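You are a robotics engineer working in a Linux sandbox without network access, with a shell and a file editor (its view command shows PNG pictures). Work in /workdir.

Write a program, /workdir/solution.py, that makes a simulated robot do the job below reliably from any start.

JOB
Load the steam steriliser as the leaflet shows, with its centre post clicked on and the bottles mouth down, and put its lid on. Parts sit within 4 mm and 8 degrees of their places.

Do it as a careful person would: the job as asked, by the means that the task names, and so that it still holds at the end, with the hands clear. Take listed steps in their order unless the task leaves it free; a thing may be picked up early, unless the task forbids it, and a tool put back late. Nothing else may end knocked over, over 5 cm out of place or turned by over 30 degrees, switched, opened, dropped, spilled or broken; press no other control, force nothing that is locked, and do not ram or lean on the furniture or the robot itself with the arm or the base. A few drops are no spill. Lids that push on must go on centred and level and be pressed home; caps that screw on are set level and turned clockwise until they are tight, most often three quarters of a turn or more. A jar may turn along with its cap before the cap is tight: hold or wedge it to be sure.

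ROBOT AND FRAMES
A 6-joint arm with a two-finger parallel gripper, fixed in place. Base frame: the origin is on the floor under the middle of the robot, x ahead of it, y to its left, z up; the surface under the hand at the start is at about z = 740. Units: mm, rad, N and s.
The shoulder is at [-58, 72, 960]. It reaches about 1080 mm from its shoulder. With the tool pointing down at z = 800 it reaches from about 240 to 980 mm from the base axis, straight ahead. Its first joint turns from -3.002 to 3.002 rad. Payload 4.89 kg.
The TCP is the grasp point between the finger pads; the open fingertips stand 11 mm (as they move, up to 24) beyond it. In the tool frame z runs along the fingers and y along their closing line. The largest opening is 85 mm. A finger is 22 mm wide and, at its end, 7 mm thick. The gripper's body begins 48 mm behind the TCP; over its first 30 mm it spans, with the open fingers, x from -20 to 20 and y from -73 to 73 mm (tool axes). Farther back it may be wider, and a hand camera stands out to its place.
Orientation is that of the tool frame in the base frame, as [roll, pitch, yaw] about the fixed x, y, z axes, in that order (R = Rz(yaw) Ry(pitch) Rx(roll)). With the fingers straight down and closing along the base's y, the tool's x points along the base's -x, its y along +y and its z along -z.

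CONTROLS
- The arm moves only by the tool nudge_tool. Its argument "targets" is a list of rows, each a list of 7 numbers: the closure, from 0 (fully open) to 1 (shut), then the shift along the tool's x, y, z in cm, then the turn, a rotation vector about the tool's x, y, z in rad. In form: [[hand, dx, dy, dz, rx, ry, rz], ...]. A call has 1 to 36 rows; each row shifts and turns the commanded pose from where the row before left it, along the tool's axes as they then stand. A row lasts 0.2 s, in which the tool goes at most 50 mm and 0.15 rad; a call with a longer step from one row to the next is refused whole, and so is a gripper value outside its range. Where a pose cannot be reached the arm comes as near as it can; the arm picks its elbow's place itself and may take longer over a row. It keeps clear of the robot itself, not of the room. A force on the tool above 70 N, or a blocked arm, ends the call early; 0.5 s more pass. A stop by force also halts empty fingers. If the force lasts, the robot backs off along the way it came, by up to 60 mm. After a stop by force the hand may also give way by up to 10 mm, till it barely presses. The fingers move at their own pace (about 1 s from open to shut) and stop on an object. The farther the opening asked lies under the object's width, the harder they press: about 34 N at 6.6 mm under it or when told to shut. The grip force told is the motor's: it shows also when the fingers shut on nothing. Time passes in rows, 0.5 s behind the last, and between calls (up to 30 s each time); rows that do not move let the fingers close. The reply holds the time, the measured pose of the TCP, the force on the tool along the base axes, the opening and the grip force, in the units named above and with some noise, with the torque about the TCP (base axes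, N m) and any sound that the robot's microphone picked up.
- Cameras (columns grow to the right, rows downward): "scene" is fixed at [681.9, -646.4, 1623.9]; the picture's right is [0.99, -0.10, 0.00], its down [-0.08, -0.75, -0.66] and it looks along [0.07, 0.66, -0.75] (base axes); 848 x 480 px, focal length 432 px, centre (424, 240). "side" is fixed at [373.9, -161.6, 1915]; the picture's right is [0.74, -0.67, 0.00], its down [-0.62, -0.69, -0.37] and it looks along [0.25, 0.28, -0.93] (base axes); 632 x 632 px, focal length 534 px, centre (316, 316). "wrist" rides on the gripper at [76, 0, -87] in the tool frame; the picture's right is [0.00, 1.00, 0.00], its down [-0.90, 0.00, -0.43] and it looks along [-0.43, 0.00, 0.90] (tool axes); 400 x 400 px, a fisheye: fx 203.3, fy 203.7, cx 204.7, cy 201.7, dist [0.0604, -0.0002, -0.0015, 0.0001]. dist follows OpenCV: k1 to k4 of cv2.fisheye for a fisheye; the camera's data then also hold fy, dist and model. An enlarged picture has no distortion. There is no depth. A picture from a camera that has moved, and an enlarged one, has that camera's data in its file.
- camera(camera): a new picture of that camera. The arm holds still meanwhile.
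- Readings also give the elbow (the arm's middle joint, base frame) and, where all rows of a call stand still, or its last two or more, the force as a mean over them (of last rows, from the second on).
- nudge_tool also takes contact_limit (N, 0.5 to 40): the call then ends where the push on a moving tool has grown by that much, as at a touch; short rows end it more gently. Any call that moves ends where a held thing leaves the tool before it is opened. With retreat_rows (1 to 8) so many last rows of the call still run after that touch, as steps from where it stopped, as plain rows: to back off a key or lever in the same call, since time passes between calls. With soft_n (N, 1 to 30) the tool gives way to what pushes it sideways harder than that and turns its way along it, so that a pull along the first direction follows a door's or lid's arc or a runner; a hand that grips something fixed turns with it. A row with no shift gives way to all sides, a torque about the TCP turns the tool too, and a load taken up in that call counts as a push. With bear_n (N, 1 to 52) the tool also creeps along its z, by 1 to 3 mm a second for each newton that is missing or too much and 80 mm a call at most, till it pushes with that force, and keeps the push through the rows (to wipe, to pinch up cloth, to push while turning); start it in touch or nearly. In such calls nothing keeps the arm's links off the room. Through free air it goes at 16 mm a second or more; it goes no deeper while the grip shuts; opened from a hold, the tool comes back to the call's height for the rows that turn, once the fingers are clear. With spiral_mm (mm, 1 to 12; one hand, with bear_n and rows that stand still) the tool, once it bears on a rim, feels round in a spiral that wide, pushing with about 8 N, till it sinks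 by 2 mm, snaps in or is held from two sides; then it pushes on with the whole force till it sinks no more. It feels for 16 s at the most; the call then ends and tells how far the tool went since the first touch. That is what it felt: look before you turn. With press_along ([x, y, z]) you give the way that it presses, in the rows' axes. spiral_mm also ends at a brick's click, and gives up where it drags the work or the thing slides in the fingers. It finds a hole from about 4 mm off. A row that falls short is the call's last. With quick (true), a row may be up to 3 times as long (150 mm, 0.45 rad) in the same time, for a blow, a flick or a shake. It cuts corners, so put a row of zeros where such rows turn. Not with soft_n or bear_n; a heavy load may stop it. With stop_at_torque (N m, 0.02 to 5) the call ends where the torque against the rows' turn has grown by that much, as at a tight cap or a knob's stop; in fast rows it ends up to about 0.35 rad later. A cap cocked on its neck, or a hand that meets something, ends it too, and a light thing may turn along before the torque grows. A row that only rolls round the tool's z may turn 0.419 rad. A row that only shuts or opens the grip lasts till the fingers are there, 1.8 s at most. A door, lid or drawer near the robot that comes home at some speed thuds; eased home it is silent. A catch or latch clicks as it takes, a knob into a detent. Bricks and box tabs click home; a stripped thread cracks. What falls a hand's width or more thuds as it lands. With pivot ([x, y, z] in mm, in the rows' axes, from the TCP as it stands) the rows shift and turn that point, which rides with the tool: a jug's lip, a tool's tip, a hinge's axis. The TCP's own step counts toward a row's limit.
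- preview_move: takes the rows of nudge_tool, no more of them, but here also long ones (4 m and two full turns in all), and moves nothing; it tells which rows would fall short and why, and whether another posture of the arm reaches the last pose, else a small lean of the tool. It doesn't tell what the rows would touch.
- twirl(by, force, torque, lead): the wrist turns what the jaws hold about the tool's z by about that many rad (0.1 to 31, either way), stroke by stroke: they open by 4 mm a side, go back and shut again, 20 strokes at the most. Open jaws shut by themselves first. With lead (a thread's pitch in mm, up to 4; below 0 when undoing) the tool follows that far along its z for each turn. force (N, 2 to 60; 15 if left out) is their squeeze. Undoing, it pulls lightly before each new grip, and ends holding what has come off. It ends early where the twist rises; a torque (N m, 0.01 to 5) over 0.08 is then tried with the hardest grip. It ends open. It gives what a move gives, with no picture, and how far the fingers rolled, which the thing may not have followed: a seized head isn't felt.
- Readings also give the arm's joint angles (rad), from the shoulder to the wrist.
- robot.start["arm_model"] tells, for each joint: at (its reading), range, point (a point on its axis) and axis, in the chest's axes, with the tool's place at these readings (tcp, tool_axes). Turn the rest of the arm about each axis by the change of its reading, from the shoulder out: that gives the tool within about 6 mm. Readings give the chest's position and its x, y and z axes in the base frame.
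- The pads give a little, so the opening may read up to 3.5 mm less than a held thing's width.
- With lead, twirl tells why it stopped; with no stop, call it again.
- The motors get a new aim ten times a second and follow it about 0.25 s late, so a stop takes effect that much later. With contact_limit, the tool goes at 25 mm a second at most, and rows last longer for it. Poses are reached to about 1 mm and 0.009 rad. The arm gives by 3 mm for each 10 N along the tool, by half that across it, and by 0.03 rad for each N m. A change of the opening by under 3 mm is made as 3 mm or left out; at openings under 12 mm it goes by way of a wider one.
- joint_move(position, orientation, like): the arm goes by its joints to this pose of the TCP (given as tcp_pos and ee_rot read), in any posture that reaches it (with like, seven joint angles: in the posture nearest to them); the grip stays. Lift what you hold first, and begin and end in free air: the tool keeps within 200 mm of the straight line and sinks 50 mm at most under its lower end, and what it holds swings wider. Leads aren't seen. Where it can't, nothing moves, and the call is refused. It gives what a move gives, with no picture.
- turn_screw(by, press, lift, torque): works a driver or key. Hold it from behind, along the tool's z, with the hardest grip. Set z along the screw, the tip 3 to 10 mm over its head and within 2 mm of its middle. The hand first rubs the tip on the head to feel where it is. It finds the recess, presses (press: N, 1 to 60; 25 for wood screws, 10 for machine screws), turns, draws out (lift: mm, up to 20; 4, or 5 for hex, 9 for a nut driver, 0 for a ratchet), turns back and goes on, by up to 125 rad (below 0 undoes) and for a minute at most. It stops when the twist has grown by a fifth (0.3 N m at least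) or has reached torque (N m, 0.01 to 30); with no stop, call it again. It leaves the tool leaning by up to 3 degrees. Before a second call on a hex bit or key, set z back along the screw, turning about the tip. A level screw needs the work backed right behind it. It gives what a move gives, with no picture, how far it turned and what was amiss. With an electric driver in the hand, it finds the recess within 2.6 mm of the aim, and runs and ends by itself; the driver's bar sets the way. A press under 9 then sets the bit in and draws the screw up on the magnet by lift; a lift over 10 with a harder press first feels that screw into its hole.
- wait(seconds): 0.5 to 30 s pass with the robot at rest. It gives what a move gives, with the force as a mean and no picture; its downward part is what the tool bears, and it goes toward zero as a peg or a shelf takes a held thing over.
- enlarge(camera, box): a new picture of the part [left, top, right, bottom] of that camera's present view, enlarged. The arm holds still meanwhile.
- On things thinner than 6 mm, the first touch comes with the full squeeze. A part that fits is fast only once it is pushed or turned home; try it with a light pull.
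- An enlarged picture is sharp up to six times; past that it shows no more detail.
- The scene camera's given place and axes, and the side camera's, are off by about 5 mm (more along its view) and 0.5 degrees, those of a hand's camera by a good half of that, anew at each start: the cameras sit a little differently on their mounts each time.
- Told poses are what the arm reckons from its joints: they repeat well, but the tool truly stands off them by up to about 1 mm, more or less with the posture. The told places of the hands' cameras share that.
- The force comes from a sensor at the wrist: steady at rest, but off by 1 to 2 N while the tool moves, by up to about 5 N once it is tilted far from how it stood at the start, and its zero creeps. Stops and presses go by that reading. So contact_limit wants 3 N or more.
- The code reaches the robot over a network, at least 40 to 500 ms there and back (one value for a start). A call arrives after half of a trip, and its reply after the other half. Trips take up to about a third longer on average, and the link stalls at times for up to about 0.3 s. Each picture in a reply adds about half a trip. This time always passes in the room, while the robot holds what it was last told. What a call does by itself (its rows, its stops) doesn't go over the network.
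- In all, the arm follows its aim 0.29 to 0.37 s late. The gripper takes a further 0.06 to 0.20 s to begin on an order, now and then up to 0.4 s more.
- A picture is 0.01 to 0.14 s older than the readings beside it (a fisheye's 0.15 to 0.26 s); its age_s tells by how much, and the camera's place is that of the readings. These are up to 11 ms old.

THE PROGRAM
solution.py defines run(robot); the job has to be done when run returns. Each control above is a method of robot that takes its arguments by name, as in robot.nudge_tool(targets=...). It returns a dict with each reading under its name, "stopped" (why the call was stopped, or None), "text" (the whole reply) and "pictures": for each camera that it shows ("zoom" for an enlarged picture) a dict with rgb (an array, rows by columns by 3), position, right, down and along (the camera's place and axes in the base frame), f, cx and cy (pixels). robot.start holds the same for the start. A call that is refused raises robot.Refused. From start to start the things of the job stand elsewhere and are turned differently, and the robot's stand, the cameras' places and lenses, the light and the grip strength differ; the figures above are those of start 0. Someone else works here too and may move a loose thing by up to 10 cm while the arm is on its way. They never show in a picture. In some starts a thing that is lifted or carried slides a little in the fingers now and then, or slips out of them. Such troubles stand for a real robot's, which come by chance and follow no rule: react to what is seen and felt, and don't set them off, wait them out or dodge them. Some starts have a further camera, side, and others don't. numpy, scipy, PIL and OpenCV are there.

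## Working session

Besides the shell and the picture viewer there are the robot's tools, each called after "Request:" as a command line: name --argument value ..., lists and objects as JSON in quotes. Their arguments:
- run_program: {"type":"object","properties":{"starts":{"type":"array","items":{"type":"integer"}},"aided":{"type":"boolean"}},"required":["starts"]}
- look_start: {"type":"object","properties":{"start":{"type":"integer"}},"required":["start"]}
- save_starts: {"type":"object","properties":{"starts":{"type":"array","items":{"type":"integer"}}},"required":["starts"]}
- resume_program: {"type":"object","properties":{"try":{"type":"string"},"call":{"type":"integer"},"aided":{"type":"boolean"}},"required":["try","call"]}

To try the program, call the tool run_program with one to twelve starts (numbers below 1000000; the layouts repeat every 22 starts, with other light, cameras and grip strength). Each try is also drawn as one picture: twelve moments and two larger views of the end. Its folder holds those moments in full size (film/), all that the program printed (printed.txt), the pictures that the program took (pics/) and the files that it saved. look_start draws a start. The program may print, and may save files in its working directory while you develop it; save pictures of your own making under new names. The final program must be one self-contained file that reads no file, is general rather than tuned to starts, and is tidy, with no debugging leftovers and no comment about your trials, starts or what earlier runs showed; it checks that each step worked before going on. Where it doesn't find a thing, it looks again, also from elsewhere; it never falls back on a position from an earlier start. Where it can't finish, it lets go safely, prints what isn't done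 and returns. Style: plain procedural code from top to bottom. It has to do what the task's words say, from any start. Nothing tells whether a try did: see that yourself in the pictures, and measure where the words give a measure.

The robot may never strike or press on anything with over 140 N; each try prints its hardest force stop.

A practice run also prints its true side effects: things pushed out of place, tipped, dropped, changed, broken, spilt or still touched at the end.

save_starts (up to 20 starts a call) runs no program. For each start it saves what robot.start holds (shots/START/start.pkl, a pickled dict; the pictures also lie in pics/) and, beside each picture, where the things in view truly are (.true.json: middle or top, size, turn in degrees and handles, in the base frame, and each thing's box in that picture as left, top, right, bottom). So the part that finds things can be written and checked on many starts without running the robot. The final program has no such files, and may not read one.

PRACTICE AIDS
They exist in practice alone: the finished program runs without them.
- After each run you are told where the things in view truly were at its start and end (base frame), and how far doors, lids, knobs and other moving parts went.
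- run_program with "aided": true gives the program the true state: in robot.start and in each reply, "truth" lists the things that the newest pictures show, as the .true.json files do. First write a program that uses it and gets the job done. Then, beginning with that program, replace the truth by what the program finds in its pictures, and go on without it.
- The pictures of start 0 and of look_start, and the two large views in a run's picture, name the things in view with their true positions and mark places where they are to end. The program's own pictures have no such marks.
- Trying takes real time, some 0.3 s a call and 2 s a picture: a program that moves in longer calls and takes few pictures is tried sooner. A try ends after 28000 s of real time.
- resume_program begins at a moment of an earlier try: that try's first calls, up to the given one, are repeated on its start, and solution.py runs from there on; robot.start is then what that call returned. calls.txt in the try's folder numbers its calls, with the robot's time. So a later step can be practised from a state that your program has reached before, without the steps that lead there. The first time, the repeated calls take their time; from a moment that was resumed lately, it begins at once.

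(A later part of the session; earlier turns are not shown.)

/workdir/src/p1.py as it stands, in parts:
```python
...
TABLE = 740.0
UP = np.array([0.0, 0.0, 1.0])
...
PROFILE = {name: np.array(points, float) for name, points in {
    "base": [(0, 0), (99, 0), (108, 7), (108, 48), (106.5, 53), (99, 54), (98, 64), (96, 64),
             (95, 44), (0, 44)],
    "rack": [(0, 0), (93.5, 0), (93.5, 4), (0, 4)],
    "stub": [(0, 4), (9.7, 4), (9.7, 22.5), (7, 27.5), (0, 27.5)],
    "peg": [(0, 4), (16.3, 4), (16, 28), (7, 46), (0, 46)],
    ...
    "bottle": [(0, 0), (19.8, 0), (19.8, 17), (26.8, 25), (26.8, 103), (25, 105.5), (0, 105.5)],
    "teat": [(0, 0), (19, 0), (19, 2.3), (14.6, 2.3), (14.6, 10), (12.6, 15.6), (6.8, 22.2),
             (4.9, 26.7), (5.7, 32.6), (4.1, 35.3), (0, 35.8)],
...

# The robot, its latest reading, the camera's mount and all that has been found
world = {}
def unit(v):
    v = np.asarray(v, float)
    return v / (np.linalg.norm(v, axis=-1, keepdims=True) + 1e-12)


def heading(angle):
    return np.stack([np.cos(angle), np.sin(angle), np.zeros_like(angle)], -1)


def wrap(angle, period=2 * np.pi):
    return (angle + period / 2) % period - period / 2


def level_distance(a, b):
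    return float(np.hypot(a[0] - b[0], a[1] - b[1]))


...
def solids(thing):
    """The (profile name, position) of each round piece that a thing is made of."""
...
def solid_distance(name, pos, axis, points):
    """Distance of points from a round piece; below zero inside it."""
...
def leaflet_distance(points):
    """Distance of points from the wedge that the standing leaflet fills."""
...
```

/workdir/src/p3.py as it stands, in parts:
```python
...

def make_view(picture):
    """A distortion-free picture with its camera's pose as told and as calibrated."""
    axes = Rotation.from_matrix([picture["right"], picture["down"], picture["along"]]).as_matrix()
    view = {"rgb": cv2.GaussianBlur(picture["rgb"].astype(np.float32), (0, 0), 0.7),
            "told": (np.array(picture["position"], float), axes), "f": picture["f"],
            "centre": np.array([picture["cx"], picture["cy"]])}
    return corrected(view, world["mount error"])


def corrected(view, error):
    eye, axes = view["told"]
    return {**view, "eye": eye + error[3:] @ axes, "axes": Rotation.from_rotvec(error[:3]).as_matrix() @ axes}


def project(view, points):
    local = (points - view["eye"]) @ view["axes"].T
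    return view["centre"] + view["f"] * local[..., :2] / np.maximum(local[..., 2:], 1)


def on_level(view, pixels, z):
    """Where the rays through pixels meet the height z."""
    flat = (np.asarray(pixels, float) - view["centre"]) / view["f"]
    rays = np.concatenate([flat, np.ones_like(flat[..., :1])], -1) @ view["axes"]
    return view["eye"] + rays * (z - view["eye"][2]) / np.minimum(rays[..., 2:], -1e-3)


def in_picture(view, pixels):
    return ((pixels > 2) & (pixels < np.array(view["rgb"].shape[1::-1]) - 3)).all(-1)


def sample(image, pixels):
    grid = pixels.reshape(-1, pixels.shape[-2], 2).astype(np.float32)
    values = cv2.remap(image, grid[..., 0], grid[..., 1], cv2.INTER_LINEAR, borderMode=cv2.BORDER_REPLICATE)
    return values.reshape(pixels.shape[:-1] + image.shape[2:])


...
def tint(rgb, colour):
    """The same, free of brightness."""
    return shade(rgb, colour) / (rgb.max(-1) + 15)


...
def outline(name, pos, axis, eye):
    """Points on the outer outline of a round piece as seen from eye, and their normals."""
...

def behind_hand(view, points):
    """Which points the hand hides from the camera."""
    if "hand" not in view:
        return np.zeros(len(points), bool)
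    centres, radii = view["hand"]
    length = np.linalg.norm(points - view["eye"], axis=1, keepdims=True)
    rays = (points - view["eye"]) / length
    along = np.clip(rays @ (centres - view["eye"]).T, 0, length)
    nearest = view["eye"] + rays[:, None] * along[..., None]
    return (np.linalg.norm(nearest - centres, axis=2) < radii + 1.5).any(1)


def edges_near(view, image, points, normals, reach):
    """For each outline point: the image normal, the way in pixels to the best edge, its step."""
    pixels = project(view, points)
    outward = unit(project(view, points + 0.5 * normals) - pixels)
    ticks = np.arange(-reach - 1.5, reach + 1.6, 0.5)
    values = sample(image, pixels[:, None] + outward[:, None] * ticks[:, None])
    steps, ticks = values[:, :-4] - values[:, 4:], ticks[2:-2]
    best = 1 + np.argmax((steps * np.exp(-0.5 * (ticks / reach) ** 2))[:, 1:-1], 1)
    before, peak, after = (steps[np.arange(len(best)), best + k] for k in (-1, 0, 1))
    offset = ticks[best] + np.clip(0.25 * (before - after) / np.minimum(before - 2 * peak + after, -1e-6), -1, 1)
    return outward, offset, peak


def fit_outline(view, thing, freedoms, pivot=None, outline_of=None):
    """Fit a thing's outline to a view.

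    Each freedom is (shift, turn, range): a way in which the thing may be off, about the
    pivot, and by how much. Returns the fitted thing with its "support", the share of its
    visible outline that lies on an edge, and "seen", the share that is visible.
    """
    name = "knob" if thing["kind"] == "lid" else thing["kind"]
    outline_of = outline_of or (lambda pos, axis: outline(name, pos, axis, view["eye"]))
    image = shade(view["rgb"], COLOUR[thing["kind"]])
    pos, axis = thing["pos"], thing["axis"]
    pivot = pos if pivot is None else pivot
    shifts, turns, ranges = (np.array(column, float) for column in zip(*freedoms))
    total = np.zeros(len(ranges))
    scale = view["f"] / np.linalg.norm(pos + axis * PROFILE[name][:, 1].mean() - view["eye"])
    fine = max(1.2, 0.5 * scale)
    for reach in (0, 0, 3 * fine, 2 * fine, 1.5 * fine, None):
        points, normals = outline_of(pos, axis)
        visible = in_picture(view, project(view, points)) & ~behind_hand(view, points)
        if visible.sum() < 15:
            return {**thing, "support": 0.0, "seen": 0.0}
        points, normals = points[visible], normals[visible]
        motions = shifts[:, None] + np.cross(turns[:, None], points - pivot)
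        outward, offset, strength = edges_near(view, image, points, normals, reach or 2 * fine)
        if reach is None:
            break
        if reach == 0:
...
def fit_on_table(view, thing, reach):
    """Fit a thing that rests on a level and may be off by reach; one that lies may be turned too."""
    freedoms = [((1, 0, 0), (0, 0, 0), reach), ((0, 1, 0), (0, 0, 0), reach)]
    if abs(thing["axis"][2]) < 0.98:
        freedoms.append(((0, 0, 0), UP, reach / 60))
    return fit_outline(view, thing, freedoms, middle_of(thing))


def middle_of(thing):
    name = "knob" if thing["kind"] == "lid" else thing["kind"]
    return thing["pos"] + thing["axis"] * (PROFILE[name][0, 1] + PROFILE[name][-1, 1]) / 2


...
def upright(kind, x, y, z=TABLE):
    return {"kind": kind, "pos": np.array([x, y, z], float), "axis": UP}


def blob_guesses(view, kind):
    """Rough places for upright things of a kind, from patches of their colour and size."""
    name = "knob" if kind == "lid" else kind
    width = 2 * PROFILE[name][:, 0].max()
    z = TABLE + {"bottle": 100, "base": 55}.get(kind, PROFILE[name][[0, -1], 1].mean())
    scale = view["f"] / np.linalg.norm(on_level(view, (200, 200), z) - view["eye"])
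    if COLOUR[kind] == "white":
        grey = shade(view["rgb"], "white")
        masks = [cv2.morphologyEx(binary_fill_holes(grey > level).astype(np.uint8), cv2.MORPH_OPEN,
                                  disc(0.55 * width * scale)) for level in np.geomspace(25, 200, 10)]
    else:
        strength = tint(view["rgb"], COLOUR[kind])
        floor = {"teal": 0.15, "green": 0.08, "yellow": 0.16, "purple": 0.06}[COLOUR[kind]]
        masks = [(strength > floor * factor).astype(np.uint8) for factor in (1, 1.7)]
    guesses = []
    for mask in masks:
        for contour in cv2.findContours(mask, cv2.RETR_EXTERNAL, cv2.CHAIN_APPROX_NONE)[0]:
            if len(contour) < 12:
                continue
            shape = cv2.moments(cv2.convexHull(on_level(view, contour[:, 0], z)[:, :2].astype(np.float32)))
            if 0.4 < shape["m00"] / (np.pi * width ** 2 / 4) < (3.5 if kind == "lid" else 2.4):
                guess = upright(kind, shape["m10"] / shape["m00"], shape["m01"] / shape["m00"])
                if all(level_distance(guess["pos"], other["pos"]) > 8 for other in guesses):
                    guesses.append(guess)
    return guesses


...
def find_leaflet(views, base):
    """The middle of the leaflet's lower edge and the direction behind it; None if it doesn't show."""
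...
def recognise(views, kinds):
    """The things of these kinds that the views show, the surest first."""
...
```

```bash
cd /workdir && cat > src/p2.py <<'E'


# ---------------------------------------------------------------- the arm and the hand

SHOULDER = np.array([60.0, 0.0, 960.0])
UPPER_ARM, FOREARM, SIDE_OFFSET, WRIST_LINK, TOOL_LENGTH = 425.0, 392.0, 134.0, 100.0, 242.0
GAPS = (0, 7.9, 16.8, 25.9, 34, 42.8, 50.9, 60, 68, 76.8, 85.2)
FINGER_HALF_WIDTH = 11.0
OPEN = 85.0


class Trouble(Exception):
    """A step didn't go as planned."""


def closure(gap):
    return float(np.interp(gap, GAPS, np.linspace(1, 0, len(GAPS))))


def fingertip(gap):
    """How far the fingertips stand beyond the TCP at an opening."""
    return float(np.interp(gap, (0, 17, 34.5, 55, 70, 85), (24.2, 24.1, 22.8, 19.8, 16.0, 10.7)))


def hand_axes(poses):
    """The tool's x, y and z axes, as rows."""
    yaw, tilt = poses[..., 3], poses[..., 4:]
    y, z = heading(yaw + np.pi / 2), np.sin(tilt) * heading(yaw) - np.cos(tilt) * UP
    return np.stack([np.cross(y, z), y, z], -2)


def bearing(points):
    return np.arctan2(points[..., 1] - SHOULDER[1], points[..., 0] - SHOULDER[0])


def raised(poses, height):
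    return poses + np.r_[0, 0, height, 0, 0]


def backed(poses, distance):
    """Poses drawn back along the fingers."""
    return np.concatenate([poses[..., :3] - distance * hand_axes(poses)[..., 2, :], poses[..., 3:]], -1)


def arm(poses):
    """For each pose: how much room the joints have left (below zero: none), and points along the arm."""
    x, _, z = np.moveaxis(hand_axes(poses), 1, 0)
    wrist = poses[:, :3] - TOOL_LENGTH * z
    away = np.linalg.norm((wrist - SHOULDER)[:, :2], axis=1)
    turn = bearing(wrist) - np.arcsin(SIDE_OFFSET / np.maximum(away, SIDE_OFFSET))
    ahead, side = heading(turn), heading(turn + np.pi / 2)
    link = unit(np.cross(z, side))
    bend = wrist - WRIST_LINK * link
    out, up = ((bend - SHOULDER) * ahead).sum(1), bend[:, 2] - SHOULDER[2]
    reach = np.hypot(out, up)
    lean = np.arctan2(out, up) - np.arccos(np.clip(
        (reach ** 2 + UPPER_ARM ** 2 - FOREARM ** 2) / (2 * reach * UPPER_ARM), -1, 1))
    elbow = SHOULDER + UPPER_ARM * (np.sin(lean)[:, None] * ahead + np.cos(lean)[:, None] * UP)
    roll = np.arctan2(-(x * np.cross(z, link)).sum(1), -(x * link).sum(1))
    roll = turn - poses[:, 3] + wrap(roll - turn + poses[:, 3])
    room = np.min([(UPPER_ARM + FOREARM - 8 - reach) / 60, (reach - 185) / 60, (away - 200) / 60, (out - 40) / 60,
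                   (2.98 - np.abs(roll)) / 0.2, (0.93 - np.abs((z * side).sum(1))) / 0.15, (lean + 1.5) / 0.2], 0)
    end = bend - SIDE_OFFSET * side
    points = [wrist, bend, (bend + end) / 2, end] + [end + share * (elbow - end) for share in (0.2, 0.4, 0.6)]
    return room, np.stack(points, 1)


def hand_balls(gap):
    """Balls that fill the hand, in tool axes: centres, radii and the clearance that each should have."""
    tip, balls = fingertip(gap), []
    for side in (-1, 1):
        for behind, out, radius, xs in ((3.5, 3.5, 3.5, (-7.5, 0, 7.5)), (11, 5, 5, (-6, 6)), (21, 7.5, 7.5, (-4, 4)),
                                        (33, 11, 11, (0,)), (46, 18, 13, (0,))):
            balls += [(x, side * (gap / 2 + out), tip - behind, radius, 4 + behind / 6) for x in xs]
        balls += [(0, side * (gap / 4 + 35), -48, 17, 12), (0, side * (gap / 8 + 42), -70, 20, 12),
                  (0, side * 22, -68, 20, 12)]
        balls += [(-44, side * 9, z, 13, 12) for z in (-96, -114)]
    balls += [(0, 0, -68, 20, 12), (82, 0, -98, 20, 15), (55, 0, -112, 18, 15)]
    balls += [(0, 0, z, radius, 15) for z, radius in ((-105, 40), (-130, 42), (-160, 45), (-200, 48))]
    balls = np.array(balls, float)
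    return balls[:, :3], balls[:, 3], balls[:, 4]


def surface_points(thing):
    """Points spread over a thing."""
    across = unit(np.cross(thing["axis"], [0.31, 0.95, 0.07]))
    frame = np.array([across, np.cross(thing["axis"], across), thing["axis"]])
    profile = PROFILE[thing["kind"]]
    heights = np.linspace(0, profile[:, 1].max(), int(profile[:, 1].max() / 35) + 2)
    radius = profile[:, 0].max()
    rim = radius * heading(np.linspace(0, 2 * np.pi, int(radius / 5) + 5, endpoint=False))
    return thing["pos"] + (np.r_[rim, rim[::2] / 2][None] + heights[:, None, None] * UP).reshape(-1, 3) @ frame


def free_space(points, things):
    """How far points are from the table, the leaflet and these things, up to 100 mm."""
    flat = points.reshape(-1, 3)
    space = np.minimum(flat[:, 2] - TABLE, 100)
    if world["leaflet"]:
        space = np.minimum(space, leaflet_distance(flat))
    for thing in things:
        for name, pos in solids(thing):
            low, high = PROFILE[name][:, 1].min(), PROFILE[name][:, 1].max()
            size = np.hypot(PROFILE[name][:, 0].max(), (high - low) / 2)
            near = np.linalg.norm(flat - pos - thing["axis"] * (low + high) / 2, axis=1) < size + space
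            space[near] = np.minimum(space[near], solid_distance(name, pos, thing["axis"], flat[near]))
    return space.reshape(points.shape[:-1])


def clearances(poses, gap, things, held=None):
    """For each pose: the joints' room, and the clearance of each ball with the one it should have."""
    centres, radii, wanted = hand_balls(gap)
    if held:
        points = surface_points(held)
        centres, radii, wanted = np.r_[centres, points], np.r_[radii, [0] * len(points)], np.r_[wanted, [15] * len(points)]
    room, links = arm(poses)
    points = np.concatenate([poses[:, None, :3] + centres @ hand_axes(poses), links], 1)
    return room, free_space(points, things) - np.r_[radii, [52] * links.shape[1]], np.r_[wanted, [30] * links.shape[1]]


def awkwardness(pose_lists, gap, things):
    """A cost for each series of poses: high where the hand is cramped, infinite where it can't be."""
    cost = 0
    for poses in pose_lists:
        room, clear, wanted = clearances(poses, gap, things)
        cramped = (np.clip(1 - clear / wanted, 0, 1) ** 2).sum(1) + np.clip(1 - room, 0, 1) ** 2
        cost = cost + np.where((room > 0) & (clear.min(1) > 0.3), cramped, np.inf)
    return cost


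# ---------------------------------------------------------------- moving

def take_reading(reply):
    """Keep the tool's measured frame and its hand pose."""
    pos, axes = np.array(reply["tcp_pos"], float), Rotation.from_euler("xyz", reply["ee_rot"]).as_matrix().T
    rough = reply["joint angles"][0] - reply["joint angles"][6]
    yaw = rough + wrap(np.arctan2(-axes[1, 0], axes[1, 1]) - rough)
    world.update(reply=reply, tool=(pos, axes), pose=np.r_[pos, yaw, np.arctan2(axes[2] @ heading(yaw), -axes[2, 2])])
    return reply


def in_tool(thing, pos, axes):
    """A thing as placed in the axes of a tool at pos."""
    local = {**thing, "pos": axes @ (thing["pos"] - pos), "axis": axes @ thing["axis"]}
    if "yaw" in thing:
        local["mark"] = axes @ heading(thing["yaw"])
    return local


def in_room(held, pos, axes):
    """The other way round."""
    thing = {**held, "pos": pos + held["pos"] @ axes, "axis": held["axis"] @ axes}
    if "mark" in thing:
        mark = thing.pop("mark") @ axes
        thing["yaw"] = np.arctan2(mark[1], mark[0])
    return thing


def send(steps, **options):
    """Run rows of shifts and turns at the present grip; the last reply."""
    rows = [[world["closure"], *map(float, step)] for step in steps]
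    for first in range(0, len(rows), 36):
        reply = take_reading(world["robot"].nudge_tool(targets=rows[first:first + 36], **options))
        if reply["stopped"]:
            log("stopped:", reply["text"].replace("\n", "; "))  #dev
            break
    return reply


def follow(path, **options):
    """Move through poses, one a row."""
    (pos, axes), steps = world["tool"], []
    for pose in path:
        following = hand_axes(pose)
        steps.append([*axes @ (pose[:3] - pos) / 10, *Rotation.from_matrix(axes @ following.T).as_rotvec()])
        pos, axes = pose[:3], following
    return send(steps + [[0] * 6] * 2, **options)


def straight(start, goal, step):
    count = int(max(np.linalg.norm((goal - start)[:3]) / step, np.linalg.norm((goal - start)[3:]) / 0.08)) + 1
    return np.linspace(start, goal, count + 1)[1:]


def sweep(start, goal, step):
    """Poses round the robot from start to goal, setting off and arriving gently."""
    ends = [np.r_[level_distance(pose, SHOULDER), bearing(pose), pose[2:]] for pose in (start, goal)]
    change = ends[1] - ends[0]
    length = np.linalg.norm(change[:3] * [1, max(ends[0][0], ends[1][0]), 1])
    count = int(1.6 * max(length / step, np.linalg.norm(change[3:]) / 0.13)) + 2
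    way = ends[0] + change * (1 - np.cos(np.linspace(0, np.pi, count + 1)[1:, None])) / 2
    return np.c_[SHOULDER[:2] + way[:, :1] * heading(way[:, 1])[:, :2], way[:, 2:]]


def shift(goal, step=12):
    """Go straight to a pose nearby."""
    for _ in range(3):
        if follow(straight(world["pose"], goal, step))["stopped"]:
            raise Trouble("the hand was stopped")
        miss = np.abs(world["pose"] - goal)
        if miss[:3].max() < 0.7 and miss[3:].max() < 0.005:
            return
        log("miss", (world["pose"] - goal).round(3))  #dev
    if miss[:3].max() > 3 or miss[3:].max() > 0.03:
        raise Trouble("the hand fell short")


def feel(goal, force=5):
    """Go straight toward a pose till something is touched; how far short of it the hand stopped."""
    reply = follow(straight(world["pose"], goal, 3), contact_limit=force)
    return np.linalg.norm((world["pose"] - goal)[:3]) if reply["stopped"] else 0.0


def within_reach(pose):
    """The nearest pose on the same bearing that the arm reaches."""
    moves = np.array(sorted(range(-400, 300, 10), key=abs))
    poses = pose + np.c_[moves[:, None] * heading(bearing(pose)), np.zeros((len(moves), 2))]
    return poses[np.argmax(arm(poses)[0] > 0.05)]


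def travel(goal):
    """Go to a pose on the lowest way that keeps clear of everything."""
    start, held, ways = world["pose"], world["held"], []
    step = 38 if held else 46
    for height in np.arange(max(start[2], goal[2]), max(start[2], goal[2], 1230) + 1, 25):
        corners = [start, *(within_reach(np.r_[pose[:2], height, pose[3:]]) for pose in (start, goal)), goal]
        path = np.concatenate([sweep(a, b, step) for a, b in zip(corners, corners[1:])
                               if np.abs((a - b) * [1, 1, 1, 100, 100]).max() > 0.5] + [[goal]])
        room, clear, wanted = clearances(np.r_[[start], path], world["reply"]["finger_gap"], world["things"], held)
        from_ends = np.minimum(*(np.linalg.norm((np.r_[[start], path] - end) * [1, 1, 0, 100, 100], axis=1)
                                 for end in (start, goal)))
        needed = np.minimum(wanted + 14, np.minimum(clear[0], clear[-1]) - 2 + from_ends[:, None] / 2)
        ways.append((min((clear - needed).min(), 100 * (room.min() + 0.05)), path))
        if ways[-1][0] >= 0:
            break
    slack, path = max(ways, key=lambda way: way[0])
    if slack < 0: log("travel slack", round(slack, 1), start.round(2), goal.round(2))  #dev
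    if slack < -14:
        raise Trouble("no clear way")
    if follow(path)["stopped"]:
        raise Trouble("the hand was stopped")
    if np.linalg.norm((world["pose"] - goal)[:3]) > 8:
        log("short:", world["pose"].round(2), goal.round(2), world["reply"]["text"].replace("\n", "; "))  #dev
        raise Trouble("the hand fell short")


def set_gap(gap):
    """Drive the fingers to an opening; the opening that they stop at."""
    world["closure"] = closure(gap)
    return send([[0] * 6] * 3)["finger_gap"]
E
python3 - <<'E'
import re
s=open('/workdir/src/p1.py').read()
s=s.replace('''    "teat": [(0, 0), (19, 0)''','''    "bottle end": [(0, 101.5), (26.8, 101.5), (26.8, 103), (25, 105.5), (0, 105.5)],
    "teat": [(0, 0), (19, 0)''')
s=s.replace('''# The robot, its latest''','''# Of the clear parts, only these pieces show well
SHOWS = {"lid": "knob", "bottle": "bottle end"}

# The robot, its latest''')
open('/workdir/src/p1.py','w').write(s)
s=open('/workdir/src/p3.py').read()
s=s.replace('''"knob" if thing["kind"] == "lid" else thing["kind"]''','''SHOWS.get(thing["kind"], thing["kind"])''')
s=s.replace('''"knob" if kind == "lid" else kind''','''SHOWS.get(kind, kind)''')
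s=s.replace('''{"bottle": 100, "base": 55}.get(kind, PROFILE[name][[0, -1], 1].mean())''','''PROFILE[name][[0, -1], 1].mean() * (2.5 if kind == "base" else 1)''')
a=s.index('def behind_hand'); b=s.index('def edges_near')
s=s[:a]+'''def masked(view, things):
    """The view with these things counted as hiding what lies behind them."""
    hidden = view["hidden"].copy()
    for thing in things:
        for name, pos in solids(thing):
            rim = project(view, outline(name, pos, thing["axis"], view["eye"])[0])
            cv2.fillConvexPoly(hidden, cv2.convexHull(np.clip(rim, -4000, 4000).astype(np.int32)), 1)
    return {**view, "hidden": hidden}


def shows(view, points):
    """Which points are in the picture and not hidden."""
    pixels = project(view, points)
    return in_picture(view, pixels) & (sample(view["hidden"], pixels) == 0)


'''+s[b:]
s=s.replace('visible = in_picture(view, project(view, points)) & ~behind_hand(view, points)','visible = shows(view, points)')
a=s.index('def make_view'); b=s.index('def corrected')
s=s[:a]+'''def make_view(picture):
    """A distortion-free picture with its camera's pose, as told and as calibrated, and what the hand hides."""
    axes = Rotation.from_matrix([picture["right"], picture["down"], picture["along"]]).as_matrix()
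    view = {"rgb": cv2.GaussianBlur(picture["rgb"].astype(np.float32), (0, 0), 0.7),
            "told": (np.array(picture["position"], float), axes), "f": picture["f"],
            "centre": np.array([picture["cx"], picture["cy"]]), "hidden": np.zeros(picture["rgb"].shape[:2], np.uint8)}
    view = corrected(view, world["mount error"])
    (pos, axes), gap = world["tool"], world["reply"]["finger_gap"]
    tip = fingertip(gap)
    for side in (-1, 1):
        corners = np.array([(x, side * (gap / 2 + out), tip - behind) for x in (-13, 13)
                            for out, behind in ((-1, -1.5), (9, -1.5), (33, 42), (33, 70), (-1, 70))])
        finger = np.clip(project(view, pos + corners @ axes), -4000, 4000).astype(np.int32)
        cv2.fillConvexPoly(view["hidden"], cv2.convexHull(finger), 1)
    return view


def look(point, radius):
    """An enlarged picture of the wrist camera that shows a ball of this radius round a point."""
    lens, (pos, axes), (eye, camera) = world["lens"], world["tool"], world["mount"]
    ray = camera @ (axes @ (point - pos) - eye)
    angle = np.arctan2(np.hypot(*ray[:2]), ray[2])
    centre = [lens["cx"], lens["cy"]] + lens["f"] * angle * (1 + lens["dist"][0] * angle ** 2) * unit(ray[:2])
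    half = np.clip(lens["f"] * np.arcsin(min(radius / np.linalg.norm(ray), 1)), 34, 130)
    centre = np.clip(centre, half + 10, 390 - half)
    box = [int(side) for side in (*(centre - half), *(centre + half))]
    return make_view(world["robot"].enlarge(camera="wrist", box=box)["pictures"]["zoom"])


'''+s[b:]
open('/workdir/src/p3.py','w').write(s)
E
cat > dev.py <<'E'
import pickle, json, time, sys
def log(*a): print(*a)
exec(''.join(open(f'/workdir/src/p{i}.py').read() for i in (1,2,3)))
def oldview(l):
    world['tool']=(np.array(l[3]),Rotation.from_euler('xyz',l[4]).as_matrix().T); world['reply']={'finger_gap':85}
    return make_view(l[2])
E
cat > t7.py <<'E'
exec(open('dev.py').read())
for s in (1,3,5,7,13,16):
    world.update({'mount error':np.zeros(6),'leaflet':None})
    L=pickle.load(open(f'runs/007_start{s}/log.pkl','rb')); V=[oldview(l) for l in L[:8]]
    T={}
    for c in ('scene','side'):
        for t in json.load(open(f'shots/{s}/pics/000_{c}.true.json'))['things']: T[tuple(t['centre'])]=t['name']
    base=[upright('base',*c[:2]) for c,n in T.items() if 'base' in n]
    world['leaflet']=find_leaflet(V,base[0])
    for k in sys.argv[1:]:
        out=[]; t0=time.time()
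        for th in recognise(V,[k]):
            d=[level_distance(c,th['pos']) for c,n in T.items() if k in n.split() [-1:] or (k=='rack' and 'deck' in n)]
            out.append((f'{min(d):.0f}' if d else str(th['pos'][:2].round().astype(int).tolist())+(str(th['axis'].round(1)) if k=='post' else ''))+f"/{th['support']:.2f}")
        print('  ',k,' '.join(out),f'({time.time()-t0:.1f}s)',end=';')
    print()
    for k in ('teat','soother'):
      o=[]
      for v in V:
        for g in blob_guesses(v,k):
            t=fit_on_table(v,g,15)
            if t['support']>0.6 and t['seen']>0.6:
                points, _ = outline(k, t["pos"], t["axis"], v["eye"]); rim, centre = project(v, points), project(v, middle_of(t))
                inside = sample(v["rgb"], np.concatenate([centre + (rim - centre) * q for q in (0.85, 0.7, 0.5)]))
                d=min(level_distance(c,t['pos']) for c,n in T.items() if 'teat' in n)
                o.append(('T' if d<15 else 'S')+f"{np.percentile(tint(inside,'yellow'),70):.2f}/{t['support']:.2f}")
      print('     ',k,' '.join(sorted(o)))
E
python3 t7.py bottle
```

```text
   bottle 5/0.95 5/0.98 6/0.93 (2.7s);
      teat S0.39/0.60 T0.25/0.99 T0.25/1.00 T0.25/1.00 T0.25/1.00 T0.25/1.00 T0.26/1.00
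      soother S0.44/0.98 S0.46/0.99 S0.47/1.00 S0.50/1.00 S0.50/1.00 S0.51/1.00 S0.51/1.00
   bottle 3/0.96 5/1.00 4/1.00 (2.9s);
      teat S0.32/0.65 S0.33/0.61 T0.21/1.00 T0.21/1.00 T0.21/1.00 T0.21/1.00 T0.21/1.00 T0.21/1.00
      soother S0.38/0.85 S0.38/0.85 S0.47/0.99 S0.47/0.99 S0.49/0.98 S0.50/1.00
   bottle 4/1.00 3/1.00 2/1.00 (2.4s);
      teat T0.25/1.00 T0.25/1.00 T0.26/0.97 T0.26/0.99 T0.26/1.00 T0.26/1.00
      soother S0.45/0.95 S0.47/0.95 S0.48/0.92 S0.49/0.98 S0.51/0.97 T0.26/0.66
   bottle 6/0.99 6/0.97 6/0.92 (2.2s);
      teat S0.43/0.60 T0.24/1.00 T0.24/1.00 T0.25/0.99 T0.25/1.00 T0.25/1.00 T0.25/1.00 T0.25/1.00
      soother S0.49/0.99 S0.49/1.00 S0.50/1.00 S0.50/1.00 T0.25/0.69 T0.26/0.87
   bottle 2/0.98 3/0.99 3/0.98 (2.5s);
      teat T0.24/1.00 T0.24/1.00 T0.24/1.00 T0.24/1.00 T0.25/1.00 T0.25/1.00
      soother S0.45/1.00 S0.48/0.99 S0.49/1.00 S0.50/0.99
   bottle 5/0.97 4/0.89 2/0.89 (2.4s);
      teat T0.24/0.99 T0.24/1.00 T0.24/1.00 T0.24/1.00 T0.24/1.00 T0.25/1.00 T0.25/1.00 T0.25/1.00
      soother S0.42/0.98 S0.45/0.97 S0.46/0.98 S0.49/1.00 S0.49/1.00 S0.50/1.00 S0.51/1.00 T0.24/0.65 T0.24/0.69
```

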